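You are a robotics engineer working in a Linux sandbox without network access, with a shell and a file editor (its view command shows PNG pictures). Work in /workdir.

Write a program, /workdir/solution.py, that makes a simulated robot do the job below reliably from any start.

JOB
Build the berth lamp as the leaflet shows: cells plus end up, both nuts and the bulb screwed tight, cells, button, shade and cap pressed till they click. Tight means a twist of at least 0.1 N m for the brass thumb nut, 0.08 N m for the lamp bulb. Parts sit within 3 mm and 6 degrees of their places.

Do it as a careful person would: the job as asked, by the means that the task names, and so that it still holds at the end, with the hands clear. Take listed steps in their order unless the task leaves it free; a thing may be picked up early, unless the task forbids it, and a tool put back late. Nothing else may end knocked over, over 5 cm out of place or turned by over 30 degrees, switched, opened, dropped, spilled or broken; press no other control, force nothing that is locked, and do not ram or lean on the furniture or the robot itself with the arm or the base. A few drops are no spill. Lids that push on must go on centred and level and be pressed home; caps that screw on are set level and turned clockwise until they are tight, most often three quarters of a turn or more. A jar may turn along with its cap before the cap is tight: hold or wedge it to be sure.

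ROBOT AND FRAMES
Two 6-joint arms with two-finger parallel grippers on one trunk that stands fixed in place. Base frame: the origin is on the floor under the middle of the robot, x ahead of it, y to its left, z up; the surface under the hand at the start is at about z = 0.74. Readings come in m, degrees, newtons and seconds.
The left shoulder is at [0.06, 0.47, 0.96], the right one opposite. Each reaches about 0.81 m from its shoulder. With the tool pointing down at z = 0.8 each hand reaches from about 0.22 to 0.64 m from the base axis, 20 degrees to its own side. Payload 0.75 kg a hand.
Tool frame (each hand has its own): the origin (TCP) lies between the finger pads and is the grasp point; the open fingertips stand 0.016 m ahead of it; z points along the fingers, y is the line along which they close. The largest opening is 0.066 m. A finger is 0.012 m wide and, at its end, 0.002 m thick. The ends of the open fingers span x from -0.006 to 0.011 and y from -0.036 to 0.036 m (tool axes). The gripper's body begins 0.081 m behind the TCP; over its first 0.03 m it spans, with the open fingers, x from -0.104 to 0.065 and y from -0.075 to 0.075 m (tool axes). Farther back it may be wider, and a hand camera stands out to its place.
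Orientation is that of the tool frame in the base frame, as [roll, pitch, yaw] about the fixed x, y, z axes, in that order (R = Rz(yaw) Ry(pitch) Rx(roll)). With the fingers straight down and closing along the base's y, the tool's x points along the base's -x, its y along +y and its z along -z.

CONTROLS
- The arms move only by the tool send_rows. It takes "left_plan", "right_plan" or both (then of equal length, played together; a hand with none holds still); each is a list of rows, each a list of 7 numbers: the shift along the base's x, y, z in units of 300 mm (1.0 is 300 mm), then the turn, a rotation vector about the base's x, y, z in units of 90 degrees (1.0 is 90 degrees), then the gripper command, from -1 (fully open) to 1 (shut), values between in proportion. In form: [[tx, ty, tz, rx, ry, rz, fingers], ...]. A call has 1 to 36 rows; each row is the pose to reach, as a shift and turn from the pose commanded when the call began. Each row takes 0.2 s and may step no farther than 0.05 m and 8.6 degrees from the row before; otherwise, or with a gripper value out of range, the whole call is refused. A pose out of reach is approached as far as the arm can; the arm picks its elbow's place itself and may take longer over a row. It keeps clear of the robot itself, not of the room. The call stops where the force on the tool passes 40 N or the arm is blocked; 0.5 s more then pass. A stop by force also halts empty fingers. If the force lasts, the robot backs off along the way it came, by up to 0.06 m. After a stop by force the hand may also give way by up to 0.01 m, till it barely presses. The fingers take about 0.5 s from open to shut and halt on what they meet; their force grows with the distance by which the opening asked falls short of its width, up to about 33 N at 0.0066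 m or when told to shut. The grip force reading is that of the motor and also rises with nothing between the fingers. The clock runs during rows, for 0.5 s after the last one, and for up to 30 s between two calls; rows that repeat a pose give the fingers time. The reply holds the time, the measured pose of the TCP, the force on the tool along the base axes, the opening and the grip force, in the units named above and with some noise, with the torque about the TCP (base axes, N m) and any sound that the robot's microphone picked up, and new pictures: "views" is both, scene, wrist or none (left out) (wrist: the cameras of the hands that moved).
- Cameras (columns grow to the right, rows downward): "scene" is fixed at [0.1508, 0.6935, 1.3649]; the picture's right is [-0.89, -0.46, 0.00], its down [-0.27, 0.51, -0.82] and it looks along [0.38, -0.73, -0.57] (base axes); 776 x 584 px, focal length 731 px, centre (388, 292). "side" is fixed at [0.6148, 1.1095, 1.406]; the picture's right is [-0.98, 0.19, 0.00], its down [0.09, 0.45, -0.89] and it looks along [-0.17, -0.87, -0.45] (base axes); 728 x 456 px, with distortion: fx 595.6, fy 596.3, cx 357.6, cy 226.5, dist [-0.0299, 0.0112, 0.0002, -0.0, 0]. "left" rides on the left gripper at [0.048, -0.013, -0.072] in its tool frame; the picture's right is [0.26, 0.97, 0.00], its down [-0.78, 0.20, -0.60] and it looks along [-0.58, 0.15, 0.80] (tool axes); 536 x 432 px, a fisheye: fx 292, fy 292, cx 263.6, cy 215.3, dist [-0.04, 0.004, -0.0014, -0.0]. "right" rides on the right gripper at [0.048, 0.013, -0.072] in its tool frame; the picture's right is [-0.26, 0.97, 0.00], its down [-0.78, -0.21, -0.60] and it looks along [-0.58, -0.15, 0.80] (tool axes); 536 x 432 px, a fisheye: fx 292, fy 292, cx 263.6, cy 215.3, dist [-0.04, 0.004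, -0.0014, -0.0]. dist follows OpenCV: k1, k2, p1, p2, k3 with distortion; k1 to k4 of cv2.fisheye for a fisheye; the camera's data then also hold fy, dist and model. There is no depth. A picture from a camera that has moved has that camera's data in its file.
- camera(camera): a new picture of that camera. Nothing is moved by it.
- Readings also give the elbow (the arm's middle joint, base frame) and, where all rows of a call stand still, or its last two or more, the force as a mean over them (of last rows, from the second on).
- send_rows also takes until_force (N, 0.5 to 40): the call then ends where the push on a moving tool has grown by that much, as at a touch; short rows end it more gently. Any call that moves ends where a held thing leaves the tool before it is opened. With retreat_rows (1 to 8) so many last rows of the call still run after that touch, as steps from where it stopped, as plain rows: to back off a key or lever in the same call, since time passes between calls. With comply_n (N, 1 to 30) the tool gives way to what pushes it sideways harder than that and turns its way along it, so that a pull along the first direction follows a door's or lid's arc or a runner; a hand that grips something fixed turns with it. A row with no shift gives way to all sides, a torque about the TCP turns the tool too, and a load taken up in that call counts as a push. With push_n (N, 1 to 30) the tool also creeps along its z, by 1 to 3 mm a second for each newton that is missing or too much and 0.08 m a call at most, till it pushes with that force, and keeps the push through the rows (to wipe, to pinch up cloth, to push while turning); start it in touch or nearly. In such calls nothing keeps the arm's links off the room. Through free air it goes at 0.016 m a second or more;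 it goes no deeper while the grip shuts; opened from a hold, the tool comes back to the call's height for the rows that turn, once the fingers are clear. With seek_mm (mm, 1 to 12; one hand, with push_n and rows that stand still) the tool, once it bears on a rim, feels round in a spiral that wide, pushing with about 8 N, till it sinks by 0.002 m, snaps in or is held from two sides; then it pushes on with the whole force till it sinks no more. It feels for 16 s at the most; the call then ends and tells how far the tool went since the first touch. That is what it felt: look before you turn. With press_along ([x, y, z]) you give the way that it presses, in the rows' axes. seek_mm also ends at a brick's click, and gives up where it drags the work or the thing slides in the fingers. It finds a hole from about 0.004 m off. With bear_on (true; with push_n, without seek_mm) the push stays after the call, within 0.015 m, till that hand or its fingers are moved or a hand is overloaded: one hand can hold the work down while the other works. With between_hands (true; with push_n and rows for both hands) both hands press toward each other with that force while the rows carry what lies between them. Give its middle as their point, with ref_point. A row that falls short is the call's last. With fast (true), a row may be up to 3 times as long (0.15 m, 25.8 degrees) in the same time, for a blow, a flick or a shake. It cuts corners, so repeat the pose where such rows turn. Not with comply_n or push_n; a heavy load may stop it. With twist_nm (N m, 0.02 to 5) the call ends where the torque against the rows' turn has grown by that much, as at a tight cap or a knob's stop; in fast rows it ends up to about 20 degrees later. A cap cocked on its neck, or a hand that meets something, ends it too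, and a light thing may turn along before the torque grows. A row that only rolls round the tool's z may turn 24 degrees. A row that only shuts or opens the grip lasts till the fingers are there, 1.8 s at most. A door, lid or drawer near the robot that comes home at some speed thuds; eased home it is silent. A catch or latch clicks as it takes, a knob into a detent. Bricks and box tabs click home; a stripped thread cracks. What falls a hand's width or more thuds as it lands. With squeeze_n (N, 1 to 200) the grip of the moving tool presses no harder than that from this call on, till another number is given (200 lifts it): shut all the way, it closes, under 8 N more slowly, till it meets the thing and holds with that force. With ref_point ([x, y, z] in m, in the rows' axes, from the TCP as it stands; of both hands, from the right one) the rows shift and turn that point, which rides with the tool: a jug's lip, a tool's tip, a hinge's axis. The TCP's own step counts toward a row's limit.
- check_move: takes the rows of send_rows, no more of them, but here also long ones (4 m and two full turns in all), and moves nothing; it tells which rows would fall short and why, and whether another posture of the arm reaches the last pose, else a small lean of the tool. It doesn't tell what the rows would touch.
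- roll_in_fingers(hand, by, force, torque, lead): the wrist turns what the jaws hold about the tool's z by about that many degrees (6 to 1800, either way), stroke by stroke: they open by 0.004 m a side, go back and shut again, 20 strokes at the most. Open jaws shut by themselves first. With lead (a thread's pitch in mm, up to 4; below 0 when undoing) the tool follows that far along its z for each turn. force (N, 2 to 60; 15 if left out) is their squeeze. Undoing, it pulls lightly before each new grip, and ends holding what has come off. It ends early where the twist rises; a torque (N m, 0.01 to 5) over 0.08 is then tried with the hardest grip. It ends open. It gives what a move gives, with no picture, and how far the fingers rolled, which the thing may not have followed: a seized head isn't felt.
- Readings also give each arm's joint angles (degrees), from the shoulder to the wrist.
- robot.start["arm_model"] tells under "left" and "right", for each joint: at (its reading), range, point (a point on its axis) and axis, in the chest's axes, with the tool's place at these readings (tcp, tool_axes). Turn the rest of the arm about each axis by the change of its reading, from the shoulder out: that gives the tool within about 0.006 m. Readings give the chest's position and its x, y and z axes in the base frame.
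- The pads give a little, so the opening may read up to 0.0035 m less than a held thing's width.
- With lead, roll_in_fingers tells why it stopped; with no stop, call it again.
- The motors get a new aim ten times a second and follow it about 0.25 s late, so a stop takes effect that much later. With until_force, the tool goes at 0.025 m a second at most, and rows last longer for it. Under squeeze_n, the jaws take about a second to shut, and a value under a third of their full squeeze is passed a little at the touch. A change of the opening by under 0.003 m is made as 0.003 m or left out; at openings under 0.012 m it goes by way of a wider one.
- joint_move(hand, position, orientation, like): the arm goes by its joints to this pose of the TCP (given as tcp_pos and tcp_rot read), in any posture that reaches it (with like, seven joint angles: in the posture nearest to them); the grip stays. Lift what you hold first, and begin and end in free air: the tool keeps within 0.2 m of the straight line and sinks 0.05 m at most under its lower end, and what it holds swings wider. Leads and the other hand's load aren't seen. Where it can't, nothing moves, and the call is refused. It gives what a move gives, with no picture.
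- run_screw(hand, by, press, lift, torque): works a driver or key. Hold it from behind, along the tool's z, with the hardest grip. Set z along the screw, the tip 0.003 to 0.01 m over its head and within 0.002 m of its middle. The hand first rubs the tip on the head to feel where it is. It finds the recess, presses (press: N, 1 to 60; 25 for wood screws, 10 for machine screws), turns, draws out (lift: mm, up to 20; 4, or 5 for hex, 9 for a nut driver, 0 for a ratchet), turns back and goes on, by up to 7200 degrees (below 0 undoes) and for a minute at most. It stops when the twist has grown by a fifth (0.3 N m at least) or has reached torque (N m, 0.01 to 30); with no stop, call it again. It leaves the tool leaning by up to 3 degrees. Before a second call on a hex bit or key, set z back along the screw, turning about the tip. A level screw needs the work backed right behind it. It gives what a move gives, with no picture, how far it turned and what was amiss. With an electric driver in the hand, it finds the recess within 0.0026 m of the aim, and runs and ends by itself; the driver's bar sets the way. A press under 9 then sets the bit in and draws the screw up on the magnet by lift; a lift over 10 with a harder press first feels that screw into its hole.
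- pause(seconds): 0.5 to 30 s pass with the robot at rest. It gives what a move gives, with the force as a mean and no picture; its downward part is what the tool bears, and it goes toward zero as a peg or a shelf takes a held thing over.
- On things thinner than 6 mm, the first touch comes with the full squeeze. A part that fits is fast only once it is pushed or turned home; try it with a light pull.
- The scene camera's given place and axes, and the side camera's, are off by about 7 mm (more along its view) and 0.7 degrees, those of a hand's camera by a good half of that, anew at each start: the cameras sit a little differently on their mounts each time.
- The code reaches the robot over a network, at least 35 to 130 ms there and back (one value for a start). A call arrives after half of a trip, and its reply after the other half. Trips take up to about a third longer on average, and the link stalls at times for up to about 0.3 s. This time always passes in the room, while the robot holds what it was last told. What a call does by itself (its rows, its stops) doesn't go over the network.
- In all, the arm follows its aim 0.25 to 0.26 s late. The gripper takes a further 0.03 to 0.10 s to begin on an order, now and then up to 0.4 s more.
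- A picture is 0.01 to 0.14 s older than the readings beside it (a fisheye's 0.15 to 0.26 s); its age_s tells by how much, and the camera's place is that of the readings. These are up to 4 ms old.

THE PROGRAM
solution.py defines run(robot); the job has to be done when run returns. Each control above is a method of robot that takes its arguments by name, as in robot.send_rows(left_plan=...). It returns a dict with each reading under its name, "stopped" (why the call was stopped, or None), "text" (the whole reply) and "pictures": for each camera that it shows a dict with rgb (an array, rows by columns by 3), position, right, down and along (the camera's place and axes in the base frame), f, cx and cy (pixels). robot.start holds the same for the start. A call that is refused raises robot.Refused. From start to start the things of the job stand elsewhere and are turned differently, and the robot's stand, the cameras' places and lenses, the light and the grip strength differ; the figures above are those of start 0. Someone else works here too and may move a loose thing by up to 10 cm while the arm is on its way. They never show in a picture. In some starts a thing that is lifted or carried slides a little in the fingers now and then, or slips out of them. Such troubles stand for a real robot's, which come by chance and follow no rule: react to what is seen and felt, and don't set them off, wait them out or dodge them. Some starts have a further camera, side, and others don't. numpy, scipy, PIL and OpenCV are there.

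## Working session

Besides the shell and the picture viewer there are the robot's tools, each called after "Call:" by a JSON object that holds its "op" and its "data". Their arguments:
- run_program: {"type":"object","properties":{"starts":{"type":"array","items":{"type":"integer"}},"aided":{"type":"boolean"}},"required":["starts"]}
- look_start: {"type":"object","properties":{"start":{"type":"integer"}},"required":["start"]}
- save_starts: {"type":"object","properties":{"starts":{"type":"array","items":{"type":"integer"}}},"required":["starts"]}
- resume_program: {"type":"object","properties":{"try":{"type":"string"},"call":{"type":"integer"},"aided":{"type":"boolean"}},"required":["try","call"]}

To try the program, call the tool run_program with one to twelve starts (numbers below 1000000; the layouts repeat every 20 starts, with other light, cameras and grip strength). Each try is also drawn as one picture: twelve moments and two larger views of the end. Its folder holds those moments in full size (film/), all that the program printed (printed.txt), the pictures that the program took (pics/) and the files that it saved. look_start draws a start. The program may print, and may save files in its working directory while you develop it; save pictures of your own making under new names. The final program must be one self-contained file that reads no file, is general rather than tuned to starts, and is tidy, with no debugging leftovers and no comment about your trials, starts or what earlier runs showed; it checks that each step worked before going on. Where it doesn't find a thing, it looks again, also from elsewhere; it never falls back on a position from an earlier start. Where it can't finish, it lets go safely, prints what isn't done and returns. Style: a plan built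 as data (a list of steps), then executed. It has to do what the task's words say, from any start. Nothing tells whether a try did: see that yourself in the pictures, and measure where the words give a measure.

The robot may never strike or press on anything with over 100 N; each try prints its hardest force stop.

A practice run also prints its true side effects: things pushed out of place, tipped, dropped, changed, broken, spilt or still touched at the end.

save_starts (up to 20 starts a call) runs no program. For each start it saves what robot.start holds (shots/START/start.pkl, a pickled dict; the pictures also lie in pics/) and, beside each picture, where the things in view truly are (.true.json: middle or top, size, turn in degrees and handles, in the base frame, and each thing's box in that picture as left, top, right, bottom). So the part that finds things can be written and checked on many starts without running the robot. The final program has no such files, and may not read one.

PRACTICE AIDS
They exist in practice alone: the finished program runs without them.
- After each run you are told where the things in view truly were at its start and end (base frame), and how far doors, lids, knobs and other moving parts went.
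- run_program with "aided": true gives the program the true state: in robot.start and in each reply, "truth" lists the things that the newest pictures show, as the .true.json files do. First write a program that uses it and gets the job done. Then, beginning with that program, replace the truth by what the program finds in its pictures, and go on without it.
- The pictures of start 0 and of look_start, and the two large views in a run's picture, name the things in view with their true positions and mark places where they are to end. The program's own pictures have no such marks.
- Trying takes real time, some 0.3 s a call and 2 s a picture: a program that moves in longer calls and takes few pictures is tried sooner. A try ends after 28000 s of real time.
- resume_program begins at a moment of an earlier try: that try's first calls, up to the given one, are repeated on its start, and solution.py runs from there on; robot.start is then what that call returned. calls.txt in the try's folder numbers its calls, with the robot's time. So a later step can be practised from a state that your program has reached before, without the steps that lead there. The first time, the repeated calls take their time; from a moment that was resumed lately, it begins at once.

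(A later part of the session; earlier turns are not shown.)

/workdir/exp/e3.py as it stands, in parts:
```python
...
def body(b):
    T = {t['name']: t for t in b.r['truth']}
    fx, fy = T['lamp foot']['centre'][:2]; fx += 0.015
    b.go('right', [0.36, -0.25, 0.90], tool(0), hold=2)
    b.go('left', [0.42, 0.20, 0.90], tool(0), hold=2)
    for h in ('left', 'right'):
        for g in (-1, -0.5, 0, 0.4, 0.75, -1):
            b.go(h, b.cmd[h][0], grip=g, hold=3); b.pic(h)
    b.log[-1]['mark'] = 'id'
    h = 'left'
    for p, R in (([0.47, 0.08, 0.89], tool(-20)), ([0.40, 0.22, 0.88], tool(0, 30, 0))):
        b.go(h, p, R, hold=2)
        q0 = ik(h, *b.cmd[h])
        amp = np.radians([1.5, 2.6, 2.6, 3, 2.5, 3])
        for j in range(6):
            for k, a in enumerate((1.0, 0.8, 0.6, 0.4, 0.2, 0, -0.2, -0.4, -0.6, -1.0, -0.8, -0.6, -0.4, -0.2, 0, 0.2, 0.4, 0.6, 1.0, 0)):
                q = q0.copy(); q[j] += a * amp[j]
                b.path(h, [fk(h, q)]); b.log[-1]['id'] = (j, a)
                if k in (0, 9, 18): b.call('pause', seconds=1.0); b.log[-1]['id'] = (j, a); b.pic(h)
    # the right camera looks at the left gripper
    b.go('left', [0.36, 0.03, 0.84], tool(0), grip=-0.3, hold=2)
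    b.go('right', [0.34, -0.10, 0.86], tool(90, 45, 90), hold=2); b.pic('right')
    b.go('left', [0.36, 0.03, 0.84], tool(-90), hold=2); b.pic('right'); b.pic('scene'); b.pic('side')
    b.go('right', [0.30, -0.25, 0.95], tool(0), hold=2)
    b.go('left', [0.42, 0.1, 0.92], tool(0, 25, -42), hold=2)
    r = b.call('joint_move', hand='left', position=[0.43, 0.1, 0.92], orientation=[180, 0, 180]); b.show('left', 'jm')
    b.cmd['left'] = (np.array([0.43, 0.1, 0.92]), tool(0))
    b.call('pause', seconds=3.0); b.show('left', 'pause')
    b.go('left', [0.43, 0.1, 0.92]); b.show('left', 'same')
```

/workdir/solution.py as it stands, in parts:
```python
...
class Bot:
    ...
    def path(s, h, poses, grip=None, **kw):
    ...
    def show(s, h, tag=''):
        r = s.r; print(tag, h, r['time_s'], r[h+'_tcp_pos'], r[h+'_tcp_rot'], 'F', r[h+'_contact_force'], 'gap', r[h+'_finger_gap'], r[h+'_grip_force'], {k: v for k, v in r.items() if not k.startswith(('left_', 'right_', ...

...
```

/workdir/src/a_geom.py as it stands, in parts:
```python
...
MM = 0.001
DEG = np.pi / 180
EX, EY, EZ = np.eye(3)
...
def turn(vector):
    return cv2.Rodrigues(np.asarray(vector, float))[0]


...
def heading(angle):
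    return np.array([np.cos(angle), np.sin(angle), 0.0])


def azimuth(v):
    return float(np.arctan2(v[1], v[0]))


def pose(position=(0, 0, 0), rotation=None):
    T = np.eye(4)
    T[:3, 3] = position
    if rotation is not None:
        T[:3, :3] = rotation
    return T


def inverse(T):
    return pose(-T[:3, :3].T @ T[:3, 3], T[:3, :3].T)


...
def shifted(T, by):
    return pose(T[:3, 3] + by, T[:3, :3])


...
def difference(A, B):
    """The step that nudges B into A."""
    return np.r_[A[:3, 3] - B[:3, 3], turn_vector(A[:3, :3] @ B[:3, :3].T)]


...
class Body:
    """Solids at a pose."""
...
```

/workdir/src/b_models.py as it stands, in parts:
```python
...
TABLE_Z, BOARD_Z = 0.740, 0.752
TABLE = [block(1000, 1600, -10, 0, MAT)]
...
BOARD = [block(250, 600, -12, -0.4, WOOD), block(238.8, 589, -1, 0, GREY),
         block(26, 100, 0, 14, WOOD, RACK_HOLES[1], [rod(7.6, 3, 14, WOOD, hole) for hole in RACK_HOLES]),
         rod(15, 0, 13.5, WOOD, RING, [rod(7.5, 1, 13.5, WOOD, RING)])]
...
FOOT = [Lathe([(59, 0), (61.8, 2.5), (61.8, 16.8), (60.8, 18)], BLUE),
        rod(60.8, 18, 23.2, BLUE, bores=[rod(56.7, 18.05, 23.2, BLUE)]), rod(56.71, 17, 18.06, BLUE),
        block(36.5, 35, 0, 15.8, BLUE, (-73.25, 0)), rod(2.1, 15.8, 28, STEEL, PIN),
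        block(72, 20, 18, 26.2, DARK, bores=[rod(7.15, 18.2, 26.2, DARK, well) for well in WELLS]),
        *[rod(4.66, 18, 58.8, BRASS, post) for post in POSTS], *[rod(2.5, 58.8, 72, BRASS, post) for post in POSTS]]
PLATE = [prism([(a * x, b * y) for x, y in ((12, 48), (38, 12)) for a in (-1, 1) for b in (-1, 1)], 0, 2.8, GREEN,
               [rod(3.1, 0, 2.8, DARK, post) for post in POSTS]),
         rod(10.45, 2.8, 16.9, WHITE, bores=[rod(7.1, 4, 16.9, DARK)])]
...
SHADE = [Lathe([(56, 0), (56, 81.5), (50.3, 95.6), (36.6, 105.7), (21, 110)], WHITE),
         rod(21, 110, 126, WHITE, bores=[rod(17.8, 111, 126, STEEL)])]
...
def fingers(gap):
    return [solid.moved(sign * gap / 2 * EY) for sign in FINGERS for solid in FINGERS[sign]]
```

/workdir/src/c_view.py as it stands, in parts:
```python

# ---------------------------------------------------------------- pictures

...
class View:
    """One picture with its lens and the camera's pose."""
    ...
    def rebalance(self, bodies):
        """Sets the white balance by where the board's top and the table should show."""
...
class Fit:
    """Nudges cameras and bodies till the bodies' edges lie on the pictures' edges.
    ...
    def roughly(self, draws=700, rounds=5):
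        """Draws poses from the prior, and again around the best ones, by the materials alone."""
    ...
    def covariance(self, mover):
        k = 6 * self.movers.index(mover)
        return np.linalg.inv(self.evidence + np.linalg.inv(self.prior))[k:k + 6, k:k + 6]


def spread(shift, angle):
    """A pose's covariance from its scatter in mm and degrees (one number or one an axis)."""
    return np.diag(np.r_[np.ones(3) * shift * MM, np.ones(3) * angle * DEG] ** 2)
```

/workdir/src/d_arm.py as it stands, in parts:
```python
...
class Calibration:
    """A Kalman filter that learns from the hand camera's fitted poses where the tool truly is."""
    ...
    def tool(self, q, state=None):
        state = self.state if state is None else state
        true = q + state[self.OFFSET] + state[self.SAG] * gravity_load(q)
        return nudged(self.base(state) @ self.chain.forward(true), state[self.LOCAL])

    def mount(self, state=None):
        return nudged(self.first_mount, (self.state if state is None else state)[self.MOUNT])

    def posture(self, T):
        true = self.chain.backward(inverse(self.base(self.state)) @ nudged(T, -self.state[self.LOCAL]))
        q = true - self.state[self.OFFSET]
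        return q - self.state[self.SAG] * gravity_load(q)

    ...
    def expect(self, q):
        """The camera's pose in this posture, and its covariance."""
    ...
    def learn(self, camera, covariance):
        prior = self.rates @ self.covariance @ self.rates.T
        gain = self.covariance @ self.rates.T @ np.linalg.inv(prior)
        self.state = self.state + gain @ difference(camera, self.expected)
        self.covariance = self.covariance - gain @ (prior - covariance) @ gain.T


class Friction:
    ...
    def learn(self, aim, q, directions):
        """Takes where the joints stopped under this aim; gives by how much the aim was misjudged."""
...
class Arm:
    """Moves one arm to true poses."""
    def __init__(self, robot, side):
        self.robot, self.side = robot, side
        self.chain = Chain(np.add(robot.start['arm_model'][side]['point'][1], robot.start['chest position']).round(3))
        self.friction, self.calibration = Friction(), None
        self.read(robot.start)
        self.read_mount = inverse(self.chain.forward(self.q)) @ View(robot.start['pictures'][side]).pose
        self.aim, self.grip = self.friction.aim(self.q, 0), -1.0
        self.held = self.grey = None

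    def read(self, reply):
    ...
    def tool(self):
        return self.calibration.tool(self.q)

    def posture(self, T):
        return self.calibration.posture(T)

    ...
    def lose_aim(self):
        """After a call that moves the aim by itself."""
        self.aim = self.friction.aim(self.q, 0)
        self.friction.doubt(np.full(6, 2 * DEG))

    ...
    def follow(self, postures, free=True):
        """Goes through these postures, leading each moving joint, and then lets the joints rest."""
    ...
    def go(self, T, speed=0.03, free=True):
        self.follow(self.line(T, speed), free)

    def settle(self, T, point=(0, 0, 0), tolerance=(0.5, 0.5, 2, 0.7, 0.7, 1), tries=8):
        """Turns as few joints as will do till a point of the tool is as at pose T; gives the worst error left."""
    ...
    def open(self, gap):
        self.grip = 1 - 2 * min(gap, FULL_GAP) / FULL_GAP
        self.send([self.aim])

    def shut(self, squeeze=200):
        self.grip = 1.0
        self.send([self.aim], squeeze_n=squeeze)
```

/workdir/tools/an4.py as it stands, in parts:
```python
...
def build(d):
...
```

View /workdir/out/m.png

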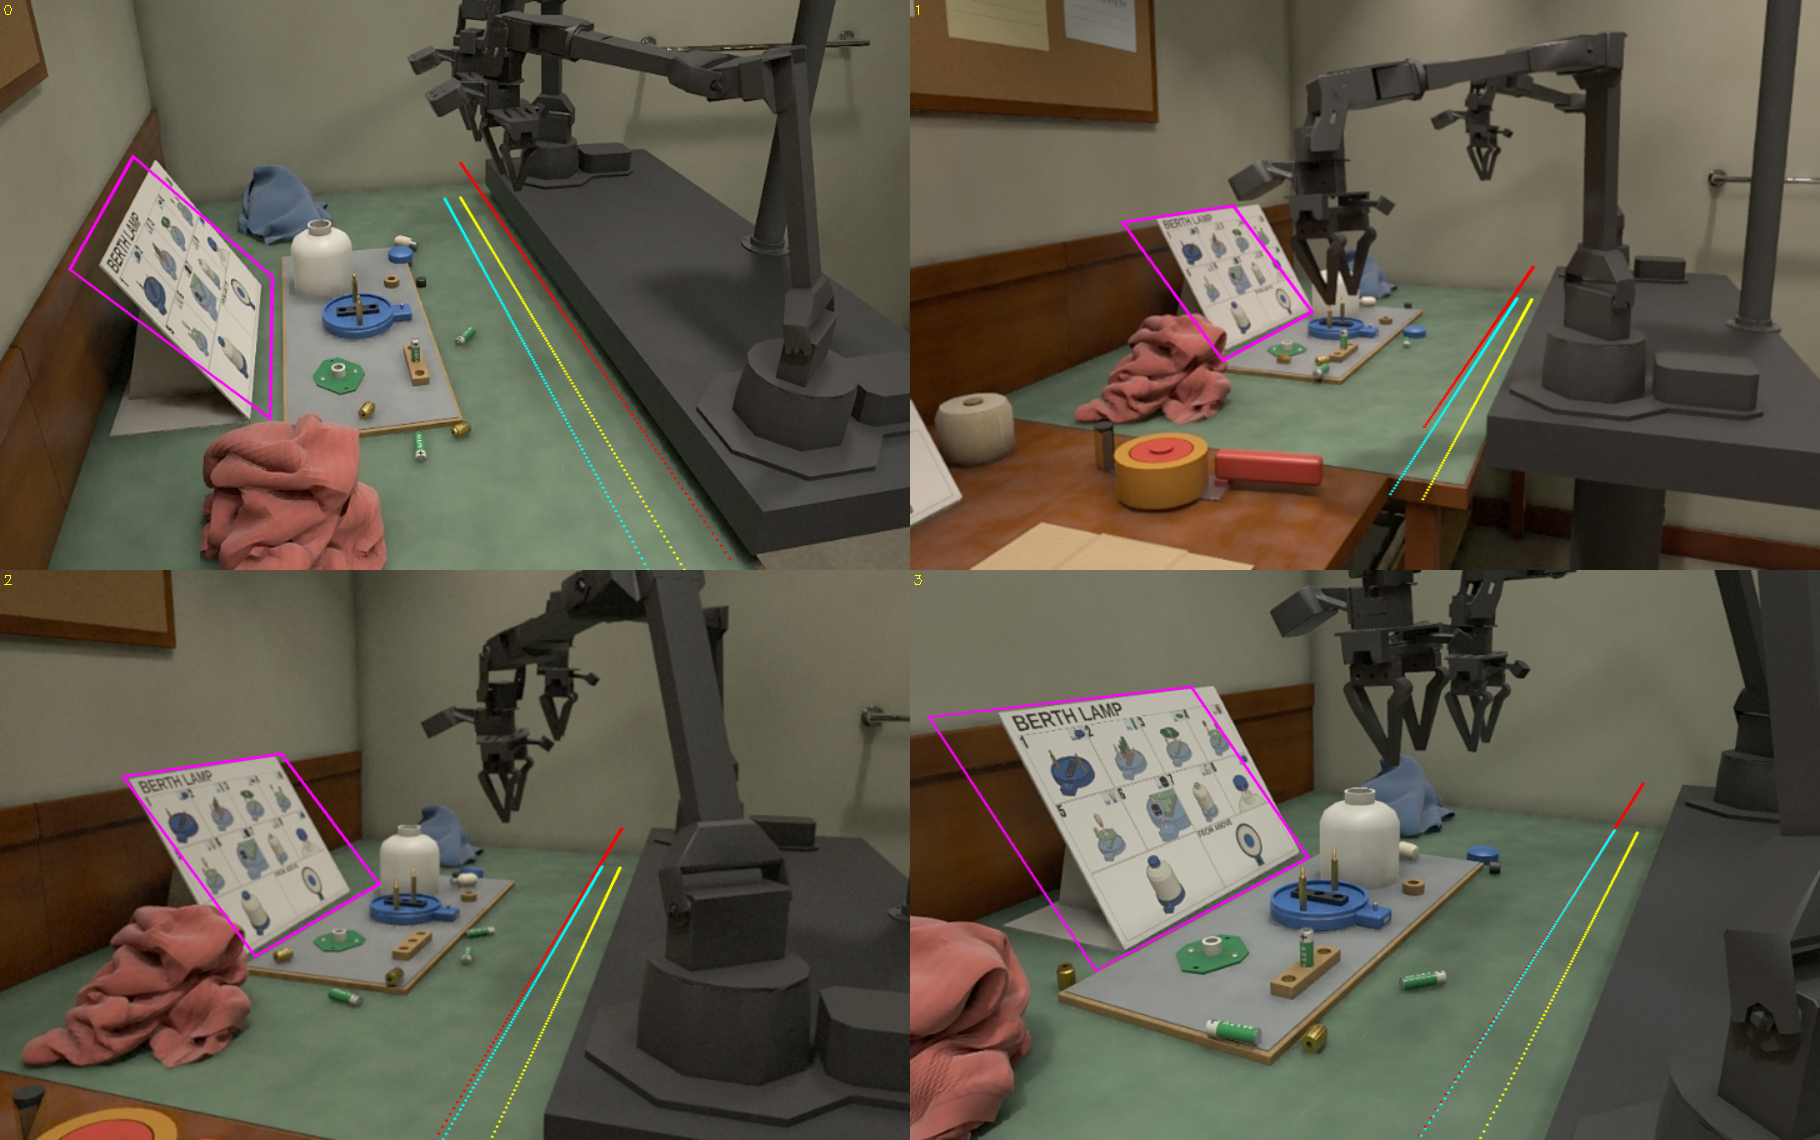

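```bash
cd /workdir
cat > src/e_bench.py <<'E'


# ---------------------------------------------------------------- what is where

def sliding(shift, angle):
    """The covariance of a thing that can only slide and turn on a level top."""
    return spread([shift, shift, 0.05], [0.03, 0.03, angle])


def hand_pose(point, yaw=0.0, lean=0.0, toward=0.0):
    """The tool pointing down with its camera at azimuth yaw + 180, then leaning its fingers toward an azimuth."""
    return pose(point, turn(-lean * np.cross(EZ, heading(toward))) @ turn(yaw * EZ) @ np.diag([-1.0, 1, -1]))


class Bench:
    """The arms, and all that is known of the things on the table."""

    def __init__(self, robot):
        self.robot = robot
        self.arms = {side: Arm(robot, side) for side in ('left', 'right')}
        self.table = Body(TABLE, pose([0.7, 0, TABLE_Z]))
        self.board = self.foot = None
        self.parts = []
        for arm in self.arms.values():
            self.find_mount(arm, robot.start['pictures'][arm.side])

    def find_mount(self, arm, picture):
        """Finds where the hand's camera truly sits, by the fingers in its picture."""
        view = View(picture)
        view.pose = arm.read_mount
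        fit = Fit([view], [Body(fingers(arm.gap), pose())], {view: spread(3.5, 0.35)}).roughly().finely()
        arm.calibration = Calibration(arm.chain, view.pose, fit.covariance(view) + spread(0.2, 0.02))

    def loose(self):
        return [part for part in self.parts if not any(part is arm.held for arm in self.arms.values())]

    def look(self, arm, watched=None):
        """Takes a picture with the hand's camera and corrects the arm, the foot and the watched parts by it."""
        view = View(self.robot.camera(camera=arm.side)['pictures'][arm.side], arm.grey)
        view.pose, doubt = arm.calibration.expect(arm.q)
        from_camera = inverse(arm.calibration.mount())
        view.riders = [Body(fingers(arm.gap), from_camera)]
        if arm.held:
            view.riders.append(Body(arm.held.solids, from_camera @ arm.in_hand))
        free = {view: doubt} if arm.held is self.foot else {view: doubt, self.foot: sliding(1, 1)}
        free.update(watched or {})
        bodies = [self.board, *list(free)[1:]]
        others = [self.table, *(part for part in self.loose() if part not in free)]
        view.rebalance(bodies + others)
        arm.grey = view.grey
        fit = Fit([view], bodies, free, others)
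        if max(np.trace(c[:3, :3]) for c in free.values()) > (3 * MM) ** 2:
            fit.roughly()
        fit.finely()
        arm.calibration.learn(view.pose, fit.covariance(view))
        if arm.held:
            arm.held.pose = arm.tool @ arm.in_hand
        return fit
E
cat > src/z_dev.py <<'E'


# ---------------------------------------------------------------- dev harness
import pickle, time, os, traceback
np.set_printoptions(precision=2, suppress=True, linewidth=200)
U = np.repeat([MM, DEG], 3)


class Recorder:
    def __init__(s, robot):
        s.robot, s.start, s.Refused, s.n, s.log, s.t = robot, robot.start, robot.Refused, 0, [], robot.start['time_s']
        s.truth = robot.start.get('truth')

    def __getattr__(s, name):
        def call(**a):
            s.n += 1
            r = getattr(s.robot, name)(**a)
            s.t = r.get('time_s', s.t); s.truth = r.get('truth') or s.truth
            s.log.append({**{k: v for k, v in r.items() if k not in ('pictures', 'truth')}, 'call': name, 'args': a, 'n': s.n})
            return r
        return call

    def __reduce__(s):
        return (int, (0,))


DETAIL = open('detail.txt', 'w')
def note(*a):
    print('[%d %.0fs]' % (REC.n, REC.t), *a, file=DETAIL, flush=True)
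def say(*a):
    note(*a); print('[%d %.0fs]' % (REC.n, REC.t), *a)
def extras(r):
    return {k: v for k, v in r.items() if not k.startswith(('left_', 'right_', 'chest', 'left joints', 'right joints', 'truth', 'text', 'pictures', 'time_s', 'arm_model')) and v is not None}
def show(arm, tag):
    say(tag, arm.side, 'tcp', arm.tool[:3, 3] / MM, 'F', arm.force, 'gap %.1f' % (arm.gap / MM), extras(arm.reply))

FITS = []
_finely = Fit.finely
def finely(s, *a, **k):
    _finely(s, *a, **k)
    v = s.views[0]
    FITS.append(dict(n=REC.n, pose=v.pose, grey=v.grey, share=s.share, hits=s.hits, edges=s.edges,
                     bodies=[(b.solids, b.pose) for b in s.bodies], others=[(b.solids, b.pose) for b in s.others],
                     riders=[(b.solids, b.pose) for b in v.riders]))
    return s
Fit.finely = finely


def plain(x):
    if isinstance(x, Solid):
        return {'class': type(x).__name__, **{k: plain(v) for k, v in vars(x).items()}}
    if isinstance(x, dict):
        return {k: plain(v) for k, v in x.items()}
    if isinstance(x, (list, tuple)):
        return type(x)(plain(v) for v in x)
    return x


import io
class Saver(pickle.Pickler):
    def persistent_id(s, o):
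        if isinstance(o, Recorder): return 'REC'
        if isinstance(o, type) and globals().get(o.__name__) is o: return o.__name__
        return SHARED.get(id(o))
class Loader(pickle.Unpickler):
    def persistent_load(s, name): return REC if name == 'REC' else globals()[name]
SHARED = {id(v): k for k, v in list(globals().items()) if k.isupper() and (isinstance(v, list) and v and isinstance(v[0], Solid) or type(v).__name__ == 'Kind')}
def dump(o, name):
    with open(name, 'wb') as f: Saver(f).dump(o)
def checkpoint(bench, tag):
    dump(bench, 'state_%d.pkl' % REC.n); note('CHECKPOINT', tag)
def resume(path):
    bench = Loader(open(path, 'rb')).load(); REC.n = int(path.split('_')[-1][:-4]); return bench
def from_truth(bench):
    T = {}
    for t in REC.start['truth']: T[t['name'], tuple(t.get('centre', ()))] = t
    T = [t for t in T.values() if 'yaw' in t]
    c = [t for t in T if t['name'] == 'lamp foot'][0]['centre']; o = np.array([c[0] + 0.02, c[1], 0.752])
    bench.board, bench.foot = Body(BOARD, pose(o)), Body(FOOT, pose(o - 0.005 * EX))
    return T


_run = globals().get('experiment') or globals().get('run')
def run(robot):
    global REC
    REC = Recorder(robot); t0 = time.process_time()
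    try:
        (globals().get('experiment') or _run)(REC)
    except Exception:
        print(traceback.format_exc()[-900:]); note(traceback.format_exc())
    finally:
        pickle.dump(REC.log, open('log.pkl', 'wb')); dump(FITS, 'fits.pkl'); note('cpu', time.process_time() - t0)
E
cat > tools/build.sh <<'E'
#!/bin/bash
# build.sh            -> final program ; build.sh dev [exp.py] -> with the dev harness
cd /workdir
F="src/a_geom.py src/b_models.py src/palette.py src/c_view.py src/d_arm.py src/e_bench.py $(ls src/[f-y]_*.py 2>/dev/null)"
if [ "$1" = dev ]; then cat $F src/z_dev.py $2 > solution.py; else cat $F > solution.py; fi
python -c "import ast;ast.parse(open('solution.py').read())"
E
chmod +x tools/build.sh
cat > exp/e5.py <<'E'

def experiment(robot):
    b = Bench(robot); T = from_truth(b)
    o = b.board.pose[:3, 3]
    b.parts.append(Body(PLATE, pose(o + [.04, .16, 0], turn(12 * DEG * EZ))))
    b.parts += [Body(SHADE, pose([*t['centre'][:2], 0.752])) for t in T if t['name'] == 'lamp shade']
    arm, other = b.arms['left'], b.arms['right']
    other.go(hand_pose([0.33, -0.33, 0.98]))
    def look(tag, **k):
        before = arm.tool; f = b.look(arm, **k)
        note(tag, 'share %.2f' % f.share, f.hits, 'corr', difference(arm.tool, before) / U, 'foot', b.foot.pose[:3, 3] / MM, '%.2f' % (azimuth(b.foot.pose[:3, 0]) / DEG))
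    look('start')
    F = b.foot.pose[:3, 3]
    for p, yaw, lean in ((F + [-0.10, 0.10, 0.16], -30, 10), (F + [-0.05, 0.03, 0.14], 10, 35), (F + [-0.04, 0, 0.09], 0, 42)):
        arm.go(hand_pose(p, yaw * DEG, lean * DEG, 0)); look('near')
    arm.open(0.032)
    G = hand_pose([0, 0, 0], 0, 42 * DEG, 0); G[:3, 3] = np.array([-0.001, 0, 0.0195]) - G[:3, :3] @ [8.8 * MM, 0, 16.3 * MM]
    for back in (0.03, 0.012):
        arm.go(shifted(b.foot.pose @ G, back * EZ)); look('above')
        e = arm.settle(shifted(b.foot.pose @ G, back * EZ), tolerance=(1, 1, 2, 1, 1, 1)); note('settle', e, difference(arm.tool, shifted(b.foot.pose @ G, back * EZ)) / U)
    arm.go(b.foot.pose @ G, 0.005); note('at', difference(arm.tool, b.foot.pose @ G) / U)
    arm.settle(b.foot.pose @ G, tolerance=(1.5, 1.5, 1, 1, 1, 1.5), tries=3); note('at', difference(arm.tool, b.foot.pose @ G) / U)
    look('at'); arm.shut(); show(arm, 'shut'); look('shut'); checkpoint(b, 'shut')
    start = arm.tool; arm.held, arm.in_hand = b.foot, inverse(arm.tool) @ b.foot.pose
    for k in range(1, 7):
        arm.follow([arm.posture(shifted(start, 0.008 * k * EZ))], free=False); show(arm, 'lift %d' % k)
    look('lifted'); robot.camera(camera='side'); say([(t['centre'], t['tilt']) for t in REC.truth if t['name'] == 'lamp foot'])
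    arm.go(shifted(arm.tool, 0.025 * EZ)); show(arm, 'up')
    yaw = -70 * DEG if o[1] > 0 else 0
    goal = pose([0.33, -0.03 if o[1] > 0 else -0.06, 0.74], turn(yaw * EZ))
    arm.go(shifted(goal, 0.045 * EZ) @ inverse(arm.in_hand), 0.015); show(arm, 'over'); look('over'); robot.camera(camera='side')
    arm.go(shifted(goal, -0.008 * EZ) @ inverse(arm.in_hand), 0.006, free=False); show(arm, 'down')
    b.foot.pose = arm.tool @ arm.in_hand; b.foot.pose = pose([*b.foot.pose[:2, 3], 0.74], turn(azimuth(b.foot.pose[:3, 0]) * EZ))
    arm.open(0.03); arm.held = None; arm.lose_aim(); show(arm, 'open')
    arm.go(shifted(arm.tool, 0.07 * EZ), 0.015); look('left it', watched={b.foot: sliding(4, 4)}); checkpoint(b, 'moved')
    F = b.foot.pose[:3, 3]
    for yaw in (-150, -100, -50, 0):
        arm.go(hand_pose(F + [0, 0.02, 0.13], yaw * DEG)); look('roll')
    say('mount', arm.calibration.state[18:24] / U, 'offsets', arm.calibration.state[:6] / DEG)
    rng = np.random.default_rng(0); errs = []
    for k in range(10):
        goal = hand_pose(F + [0, 0.02, 0.125] + rng.normal(size=3) * 0.008, -30 * DEG); arm.go(goal); e = []
        for i in range(6):
            d = difference(arm.tool @ pose([0, 0, 0.03]), goal @ pose([0, 0, 0.03])) / U; e.append(np.hypot(*d[:2])); note('   ', d)
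            if arm.settle(goal, (0, 0, 0.03), (0.35, 0.35, 2, .7, .7, 1), 0) < 1: break
            arm.settle(goal, (0, 0, 0.03), (0.35, 0.35, 2, .7, .7, 1), 1)
        errs.append(np.round(e, 1).tolist())
    say(errs, arm.friction.lead / DEG)
    arm.go(hand_pose([0.33, 0.25, 0.98]))
E
tools/build.sh dev exp/e5.py
```

```text
(no output)
```

Call:
{"op": "run_program", "data": {"starts": [0,1], "aided": true}}

```text
start 0: the program ran to its end; ended at 179 s after 122 calls; force stops 0; side effects: none; picture: runs/007_start0/film.png
truly, at the start (base frame, m): contact plate middle [0.593, 0.14, 0.76], turned -78.0 degrees; green cell middle [0.498, 0.324, 0.747], turned -95.0 degrees; green cell middle [0.473, 0.14, 0.78], turned -90.0 degrees; green cell middle [0.375, 0.057, 0.747], turned 47.0 degrees; brass thumb nut middle [0.436, 0.301, 0.749], turned 21.0 degrees; brass thumb nut middle [0.56, 0.246, 0.761], turned -124.0 degrees; lamp bulb middle [0.416, -0.329, 0.752], turned 140.0 degrees; dimmer button middle [0.415, -0.153, 0.748], turned 69.0 degrees; lamp shade middle [0.598, -0.17, 0.815], turned -90.0 degrees; shade cap middle [0.44, -0.256, 0.762], turned 103.0 degrees; lamp foot middle [0.533, -0.02, 0.789], turned -90.0 degrees; lamp parts board middle [0.553, -0.02, 0.753], turned -90.0 degrees
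truly, at the end (base frame, m): contact plate middle [0.593, 0.14, 0.76], turned -78.0 degrees; green cell middle [0.498, 0.324, 0.747], turned -95.0 degrees; green cell middle [0.473, 0.14, 0.78], turned -90.0 degrees; green cell middle [0.375, 0.057, 0.747], turned 47.0 degrees; brass thumb nut middle [0.436, 0.301, 0.749], turned 21.0 degrees; brass thumb nut middle [0.559, 0.246, 0.761], turned 148.0 degrees; lamp bulb middle [0.416, -0.329, 0.752], turned 140.0 degrees; dimmer button middle [0.415, -0.153, 0.748], turned 69.0 degrees; lamp shade middle [0.598, -0.17, 0.815], turned -90.0 degrees; shade cap middle [0.44, -0.256, 0.762], turned 103.0 degrees; lamp foot middle [0.32, -0.066, 0.777], turned -93.0 degrees; lamp parts board middle [0.553, -0.02, 0.753], turned -90.0 degrees; red t-shirt middle [0.676, 0.437, 0.784], its own corners (two of the hem, then the upper outer ends) [[0.77, 0.446, 0.743], [0.666, 0.418, 0.742], [0.757, 0.566, 0.752], [0.745, 0.378, 0.741]], the middle of its top edge [0.566, 0.47, 0.745], 12% lying open
[35 40s] shut left tcp [535.61 -17.1  788.02] F [-0.7  0.6 10.7] gap 20.8 {}
[37 41s] lift 1 left tcp [527.51  -9.91 788.04] F [-18.9  20.   14.9] gap 20.8 {}
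[38 43s] lift 2 left tcp [527.4   -9.84 788.09] F [ 3.2 -8.6  8.1] gap 20.8 {}
[39 45s] lift 3 left tcp [526.42  -8.46 788.22] F [ 1.7 -5.6  4.6] gap 20.8 {}
[40 46s] lift 4 left tcp [525.07  -4.69 788.99] F [-0.3  0.1 -2.2] gap 20.8 {}
[41 48s] lift 5 left tcp [522.26  -3.8  789.7 ] F [-6.   7.3 -1.7] gap 20.8 {}
[42 50s] lift 6 left tcp [523.66  -1.4  790.66] F [ 3.  -6.3 -6.2] gap 20.8 {}
[44 50s] [([0.52, -0.001, 0.791], 2)]
[45 52s] up left tcp [512.38  11.39 791.32] F [-11.   15.    3.3] gap 20.8 {}
[46 56s] over left tcp [311.43 -50.5  798.19] F [-2.3  6.8 -3.3] gap 20.8 {}
[49 58s] down left tcp [320.97 -67.65 775.78] F [ 2.  -5.1  4.2] gap 20.8 {}
[50 59s] open left tcp [320.34 -66.7  775.95] F [-0.3 -2.   2.5] gap 30.5 {}
[60 78s] mount [-0.06 -0.14  0.11  0.04 -0.07 -0.02] offsets [-0.43 -0.11  0.66  2.27 -1.02  1.34]
[121 176s] [[1.2, 1.1, 1.9, 2.0, 0.6, 2.0], [0.6, 3.3, 1.0, 0.8, 0.1], [2.8, 0.8, 1.3, 1.3, 1.5, 1.4], [2.0, 0.5, 1.4, 1.3, 2.6, 1.4], [1.8, 1.0, 0.8, 0.8, 0.8, 0.4], [1.3, 0.6, 0.7, 0.1], [2.0, 2.4, 0.1], [1.1, 1.7, 2.4, 6.0, 1.6, 1.0], [1.3, 1.1, 0.3, 0.4, 0.2, 0.2], [1.0, 1.8, 0.8, 1.0, 1.8, 0.6]] [0.18 0.98 0.48 0.12 1.47 0.39]

start 1: the program ran to its end; ended at 35 s after 27 calls; force stops 0; side effects: lamp foot is still touched; picture: runs/007_start1/film.png
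truly, at the start (base frame, m): contact plate middle [0.593, 0.19, 0.76], turned -78.0 degrees; green cell middle [0.526, 0.288, 0.759], turned -2.0 degrees; green cell middle [0.473, 0.19, 0.78], turned -90.0 degrees; green cell middle [0.411, 0.092, 0.747], turned -158.0 degrees; brass thumb nut middle [0.455, 0.366, 0.749], turned 154.0 degrees; brass thumb nut middle [0.659, 0.306, 0.761], turned -163.0 degrees; lamp bulb middle [0.45, -0.226, 0.764], turned 133.0 degrees; dimmer button middle [0.394, -0.165, 0.748], turned 81.0 degrees; lamp shade middle [0.598, -0.12, 0.815], turned -90.0 degrees; shade cap middle [0.463, -0.302, 0.75], turned 94.0 degrees; lamp foot middle [0.533, 0.03, 0.789], turned -90.0 degrees; lamp parts board middle [0.553, 0.03, 0.753], turned -90.0 degrees; red t-shirt middle [0.676, 0.487, 0.784], its own corners (two of the hem, then the upper outer ends) [[0.77, 0.496, 0.743], [0.666, 0.468, 0.742], [0.757, 0.616, 0.752], [0.745, 0.428, 0.741]], the middle of its top edge [0.566, 0.52, 0.745], 12% lying open
truly, at the end (base frame, m): contact plate middle [0.593, 0.19, 0.76], turned -78.0 degrees; green cell middle [0.527, 0.288, 0.759], turned 2.0 degrees; green cell middle [0.473, 0.19, 0.78], turned -90.0 degrees; green cell middle [0.385, 0.084, 0.747], turned 21.0 degrees; brass thumb nut middle [0.455, 0.366, 0.749], turned 154.0 degrees; brass thumb nut middle [0.659, 0.307, 0.761], turned 99.0 degrees; lamp bulb middle [0.448, -0.226, 0.765], turned -148.0 degrees; dimmer button middle [0.394, -0.165, 0.748], turned 81.0 degrees; lamp shade middle [0.598, -0.12, 0.815], turned -90.0 degrees; shade cap middle [0.463, -0.302, 0.75], turned 94.0 degrees; lamp foot middle [0.357, 0.009, 0.78], turned -147.0 degrees; lamp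 parts board middle [0.553, 0.03, 0.753], turned -90.0 degrees; blue shorts middle [0.674, -0.501, 0.773], its own corners (two of the hem, then the upper outer ends) [[0.72, -0.511, 0.741], [0.711, -0.381, 0.741], [0.606, -0.383, 0.746], [0.581, -0.531, 0.742]], the middle of its top edge [0.654, -0.425, 0.741], 18% lying open; lamp leaflet middle [0.811, 0.091, 0.873], turned -90.0 degrees
[16 20s] shut left tcp [543.05  29.75 789.38] F [ 5.1 -6.6  0.2] gap 20.7 {}
[18 22s] lift 1 left tcp [541.22  30.97 789.23] F [ 1.3 -3.3 -3.3] gap 20.7 {}
[19 23s] lift 2 left tcp [539.31  33.42 790.06] F [ 5.9 -8.8 -4.8] gap 20.7 {}
[20 25s] lift 3 left tcp [538.55  34.42 790.58] F [  7.9 -11.9  -6.8] gap 20.7 {}
[21 27s] lift 4 left tcp [537.98  36.24 791.53] F [  7.5  -8.5 -10.9] gap 20.7 {}
[22 28s] lift 5 left tcp [536.37  37.02 792.41] F [ 12.6 -17.2 -12.5] gap 20.7 {}
[23 30s] lift 6 left tcp [535.67  37.89 793.12] F [ 12.1 -15.9 -13.4] gap 20.7 {}
[25 30s] [([0.525, 0.038, 0.793], 3)]
[26 32s] up left tcp [529.81  43.11 792.64] F [ 3.6 -5.4 -9.7] gap 20.7 {}
Traceback (most recent call last):
  File "solution.py", line 1025, in run
    (globals().get('experiment') or _run)(REC)
    ~~~~~~~~~~~~~~~~~~~~~~~~~~~~~~~~~~~~~^^^^^
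  File "solution.py", line 1060, in experiment
    arm.go(shifted(goal, 0.045 * EZ) @ inverse(arm.in_hand), 0.015); show(arm, 'over'); look('over'); robot.camera(camera='side')
    ~~~~~~^^^^^^^^^^^^^^^^^^^^^^^^^^^^^^^^^^^^^^^^^^^^^^^^^^^^^^^^^
  File "solution.py", line 855, in go
    self.follow(self.line(T, speed), free)
    ~~~~~~~~~~~^^^^^^^^^^^^^^^^^^^^^^^^^^^
  File "solution.py", line 843, in follow
    raise Failed(f'the {self.side} arm was stopped: {self.reply["stopped"]}')
<run_path>.Failed: the left arm was stopped: stopped in row 14 (left hand): the arm was blocked; the commanded pose is now the measured one
```

View /workdir/runs/007_start0/film.png

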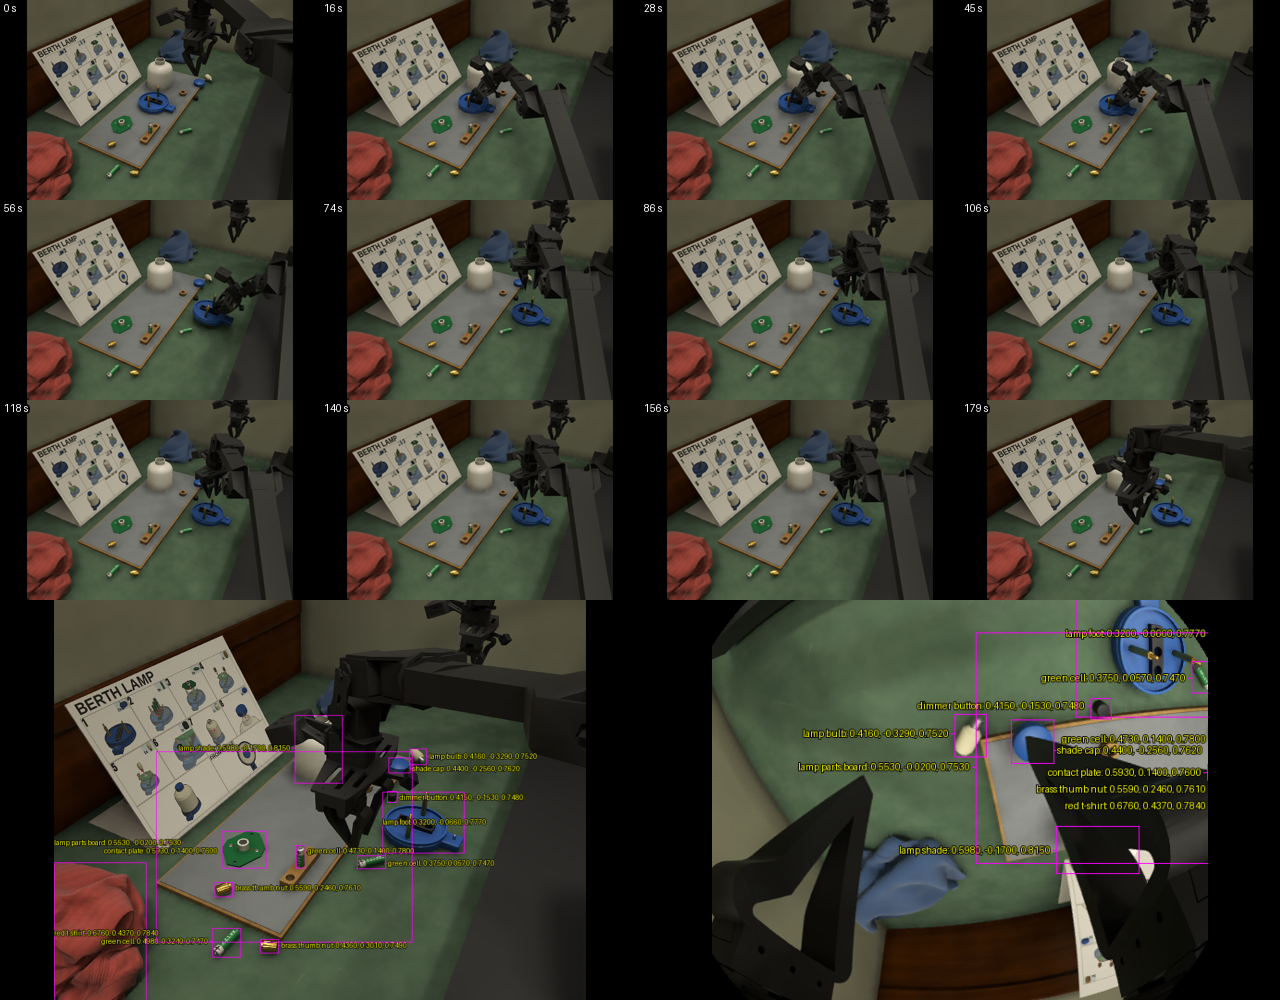

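```bash
cd /workdir && head -34 runs/007_start0/detail.txt | cut -c1-200; tail -70 runs/007_start0/detail.txt | head -40; python - <<'E'
import pickle
L=pickle.load(open('runs/007_start0/log.pkl','rb'))
for e in L[34:50]:
    if 'left_tcp_pos' in e: print(e['n'],e['left_tcp_pos'],e['left_joint angles'],e['left_contact_force'],e.get('left_mean force'),e['left_torque'])
print(L[45]['text'][:900])
E
```

```text
[2 3s] start share 0.54 [272.  52.] corr [-3.17 -2.74  2.13 -1.66  1.18  1.97] foot [548.02 -20.14 752.  ] 0.03
[4 6s] near share 0.48 [261. 172.] corr [ 1.38  1.82 -0.15 -0.16  0.06 -0.06] foot [548.18 -20.25 752.  ] 0.15
[6 9s] near share 0.44 [127. 214.] corr [-0.13 -0.23 -0.54 -0.07  0.16 -0.2 ] foot [548.33 -19.89 752.  ] 0.04
[8 11s] near share 0.44 [ 61. 305.] corr [ 0.32  0.07 -0.13  0.    0.08 -0.04] foot [548.44 -19.8  752.01] 0.14
[11 13s] above share 0.47 [ 23. 309.] corr [-0.43 -0.08  1.05  0.11 -0.11 -0.08] foot [549.79 -19.8  752.  ] 0.04
[19 24s] settle 1.5590877309962017 [-0.75  1.56  0.19 -0.49 -0.79 -0.24]
[21 25s] above share 0.45 [ 17. 310.] corr [ 0.57  0.05 -0.01 -0.03  0.01  0.08] foot [547.97 -19.95 752.  ] -0.08
[29 35s] settle 6.205671661280443 [ -4.39   5.65 -12.41   0.08  -0.31  -0.72]
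[30 35s] at [-4.49  5.72 -0.34  0.13 -0.27 -0.79]
[33 38s] at [-4.53  5.61 -0.59  0.06 -0.72 -1.78]
[34 38s] at share 0.38 [  0. 209.] corr [-0.47 -0.11 -0.92 -0.01  0.01 -0.14] foot [548.65 -19.47 752.02] 0.27
[35 40s] shut left tcp [535.61 -17.1  788.02] F [-0.7  0.6 10.7] gap 20.8 {}
[36 40s] shut share 0.35 [  0. 219.] corr [ 0.32 -0.4  -0.07  0.01  0.01  0.06] foot [547.63 -17.87 752.02] -0.76
[36 40s] CHECKPOINT shut
[37 41s] lift 1 left tcp [527.51  -9.91 788.04] F [-18.9  20.   14.9] gap 20.8 {}
[38 43s] lift 2 left tcp [527.4   -9.84 788.09] F [ 3.2 -8.6  8.1] gap 20.8 {}
[39 45s] lift 3 left tcp [526.42  -8.46 788.22] F [ 1.7 -5.6  4.6] gap 20.8 {}
[40 46s] lift 4 left tcp [525.07  -4.69 788.99] F [-0.3  0.1 -2.2] gap 20.8 {}
[41 48s] lift 5 left tcp [522.26  -3.8  789.7 ] F [-6.   7.3 -1.7] gap 20.8 {}
[42 50s] lift 6 left tcp [523.66  -1.4  790.66] F [ 3.  -6.3 -6.2] gap 20.8 {}
[43 50s] lifted share 0.52 [15.] corr [-0.07  0.07  0.07 -0.01  0.01 -0.  ] foot [533.09   0.5  754.2 ] -0.11
[44 50s] [([0.52, -0.001, 0.791], 2)]
[45 52s] up left tcp [512.38  11.39 791.32] F [-11.   15.    3.3] gap 20.8 {}
[46 56s] over left tcp [311.43 -50.5  798.19] F [-2.3  6.8 -3.3] gap 20.8 {}
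[47 56s] over share 0.19 [14.] corr [ 0.09  0.08  0.56  0.04 -0.03  0.01] foot [322.19 -49.62 762.51] 0.31
[49 58s] down left tcp [320.97 -67.65 775.78] F [ 2.  -5.1  4.2] gap 20.8 {}
[50 59s] open left tcp [320.34 -66.7  775.95] F [-0.3 -2.   2.5] gap 30.5 {}
[52 62s] left it share 0.49 [259. 221.] corr [-0.21 -0.02  0.19  0.1   0.04 -0.04] foot [335.05 -67.38 740.  ] -2.99
[52 62s] CHECKPOINT moved
[54 68s] roll share 0.34 [130. 103.] corr [-0.68  0.73 -0.5   0.07  0.11 -0.03] foot [334.93 -67.67 740.  ] -3.03
[56 71s] roll share 0.41 [ 49. 192.] corr [-0.16 -0.32  0.13 -0.06  0.02  0.03] foot [335.23 -66.93 740.  ] -3.06
[58 74s] roll share 0.50 [241. 200.] corr [ 0.78 -0.43  0.41 -0.11 -0.09  0.03] foot [334.89 -67.24 740.  ] -3.01
[60 78s] roll share 0.49 [ 47. 203.] corr [ 0.17 -0.54 -0.68 -0.04 -0.01  0.02] foot [334.45 -64.88 740.  ] -3.24
[60 78s] mount [-0.06 -0.14  0.11  0.04 -0.07 -0.02] offsets [-0.43 -0.11  0.66  2.27 -1.02  1.34]
[43 50s] lifted share 0.52 [15.] corr [-0.07  0.07  0.07 -0.01  0.01 -0.  ] foot [533.09   0.5  754.2 ] -0.11
[44 50s] [([0.52, -0.001, 0.791], 2)]
[45 52s] up left tcp [512.38  11.39 791.32] F [-11.   15.    3.3] gap 20.8 {}
[46 56s] over left tcp [311.43 -50.5  798.19] F [-2.3  6.8 -3.3] gap 20.8 {}
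[47 56s] over share 0.19 [14.] corr [ 0.09  0.08  0.56  0.04 -0.03  0.01] foot [322.19 -49.62 762.51] 0.31
[49 58s] down left tcp [320.97 -67.65 775.78] F [ 2.  -5.1  4.2] gap 20.8 {}
[50 59s] open left tcp [320.34 -66.7  775.95] F [-0.3 -2.   2.5] gap 30.5 {}
[52 62s] left it share 0.49 [259. 221.] corr [-0.21 -0.02  0.19  0.1   0.04 -0.04] foot [335.05 -67.38 740.  ] -2.99
[52 62s] CHECKPOINT moved
[54 68s] roll share 0.34 [130. 103.] corr [-0.68  0.73 -0.5   0.07  0.11 -0.03] foot [334.93 -67.67 740.  ] -3.03
[56 71s] roll share 0.41 [ 49. 192.] corr [-0.16 -0.32  0.13 -0.06  0.02  0.03] foot [335.23 -66.93 740.  ] -3.06
[58 74s] roll share 0.50 [241. 200.] corr [ 0.78 -0.43  0.41 -0.11 -0.09  0.03] foot [334.89 -67.24 740.  ] -3.01
[60 78s] roll share 0.49 [ 47. 203.] corr [ 0.17 -0.54 -0.68 -0.04 -0.01  0.02] foot [334.45 -64.88 740.  ] -3.24
[60 78s] mount [-0.06 -0.14  0.11  0.04 -0.07 -0.02] offsets [-0.43 -0.11  0.66  2.27 -1.02  1.34]
[61 80s]     [ 0.28 -1.2  13.74 -0.84 -0.56 -0.75]
[62 82s]     [ 0.84 -0.69  1.74 -0.17 -0.21  0.1 ]
[63 83s]     [-1.82  0.57 -2.92  0.09  0.49  0.01]
[64 85s]     [ 1.02 -1.76  0.26 -0.53 -0.2   0.03]
[65 86s]     [0.12 0.58 1.63 0.03 0.12 0.04]
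[66 88s]     [ 0.9  -1.8  -1.41 -0.34  0.25  0.01]
[68 91s]     [ 0.44  0.34 -3.11  0.18 -0.17  0.09]
[69 93s]     [ 1.24 -3.03  7.74 -1.12 -0.6   0.09]
[70 94s]     [ 0.36 -0.93 -0.11 -0.29 -0.17  0.1 ]
[71 96s]     [-0.32  0.77 -3.54  0.07  0.    0.12]
[72 98s]     [ 0.03 -0.12 -0.09 -0.26 -0.16  0.11]
[73 99s]     [ 2.74 -0.58  4.2  -0.51 -0.19  0.14]
[74 101s]     [-0.79 -0.   -0.99  0.13  0.17 -0.1 ]
[75 102s]     [ 0.33  1.22  0.83  0.02 -0.25 -0.12]
[76 104s]     [-0.14 -1.3   0.02 -0.62 -0.13 -0.06]
[77 106s]     [ 0.37  1.41  1.62  0.05 -0.21 -0.07]
[78 107s]     [-0.75 -1.17  0.12 -0.32  0.23 -0.06]
[80 110s]     [-0.7   1.88 -0.85  0.42  0.2   0.07]
[81 112s]     [ 0.07  0.53 -2.31  0.09  0.03  0.04]
[82 113s]     [-1.35  0.4  -1.56 -0.22  0.31  0.11]
[83 115s]     [ 1.05 -0.7   1.33 -0.48 -0.29  0.06]
[84 117s]     [-1.74  1.91 -4.08  0.13  0.37  0.11]
[85 118s]     [ 1.37  0.35 -1.74 -0.27 -0.37  0.07]
[87 121s]     [ 1.75 -0.25 -3.65 -0.17 -0.01  0.41]
[88 123s]     [-0.19  1.   -3.04  0.29  0.14 -0.33]
[89 124s]     [ 0.03  0.79 -2.68  0.15  0.06  0.18]
35 [0.5352, -0.0195, 0.7895] [55.4, 69.3, 0.0, 35.6, -44.0, 54.7, 70.4] [-0.7, 0.6, 10.7] [-0.55, 0.6, 10.03] [-0.06, -0.17, -0.07]
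37 [0.527, -0.012, 0.7897] [55.5, 66.8, 0.0, 40.1, -43.4, 54.9, 70.5] [-18.9, 20.0, 14.9] None [-0.14, 0.22, -0.25]
38 [0.5269, -0.012, 0.7898] [55.6, 66.8, 0.0, 40.2, -43.8, 54.9, 70.8] [3.2, -8.6, 8.1] None [0.24, -0.02, 0.4]
39 [0.526, -0.0105, 0.7898] [55.5, 66.6, 0.0, 40.1, -42.7, 55.5, 69.9] [1.7, -5.6, 4.6] None [-0.09, 0.46, 0.06]
40 [0.5247, -0.0067, 0.7906] [55.4, 65.9, 0.0, 41.1, -42.4, 55.9, 69.7] [-0.3, 0.1, -2.2] None [0.09, -0.04, 0.12]
41 [0.522, -0.0058, 0.7913] [55.5, 65.6, 0.0, 41.4, -41.7, 56.6, 69.0] [-6.0, 7.3, -1.7] None [0.13, -0.07, 0.17]
42 [0.5234, -0.0034, 0.7923] [55.3, 65.5, 0.0, 41.3, -41.8, 57.0, 68.3] [3.0, -6.3, -6.2] None [0.22, 0.03, 0.11]
45 [0.5125, 0.0093, 0.7929] [55.2, 62.5, 0.0, 46.1, -40.1, 58.1, 67.3] [-11.0, 15.0, 3.3] None [-0.09, 0.25, 0.02]
46 [0.312, -0.0546, 0.8018] [77.6, 52.9, 0.0, 66.2, -49.8, 61.1, 98.5] [-2.3, 6.8, -3.3] None [0.19, -0.09, 0.14]
49 [0.321, -0.0722, 0.7789] [77.5, 57.8, 0.0, 62.6, -54.1, 57.9, 101.9] [2.0, -5.1, 4.2] None [0.01, 0.09, -0.13]
50 [0.3204, -0.0713, 0.779] [77.5, 57.7, 0.0, 62.5, -53.7, 58.3, 101.7] [-0.3, -2.0, 2.5] [0.46, 0.06, 2.81] [-0.17, 0.02, -0.23]
time_s: 55.7
left_tcp_pos: [0.312, -0.0546, 0.8018]
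left_tcp_rot: [175.8, 43.1, 173.9]
left_contact_force: [-2.3, 6.8, -3.3]
left_torque: [0.19, -0.09, 0.14]
left_finger_gap: 0.0208
left_grip_force: 33.4
left_joint angles: [77.6, 52.9, 0.0, 66.2, -49.8, 61.1, 98.5]
left_elbow: [0.119, 0.2008, 1.0929]
right_tcp_pos: [0.331, -0.3291, 0.9793]
right_tcp_rot: [180.0, 0.2, 179.8]
right_contact_force: [-0.7, 0.3, -0.2]
right_torque: [0.01, 0.01, 0.0]
right_finger_gap: 0.066
right_grip_force: 0.0
right_joint angles: [27.5, -7.9, 0.0, 114.7, 0.0, 73.2, 27.7]
right_elbow: [0.0761, -0.4619, 1.265]
left joints allow a turn about the tool's z of: [130.0, -70.0]
chest position: [-0.0002, -0.0003, 0.9601]
chest axes: [[1.0, 0.0, -0.0001], [0.0, 1.0, 0.0], [0.0001, 0.0, 1.0]]
```

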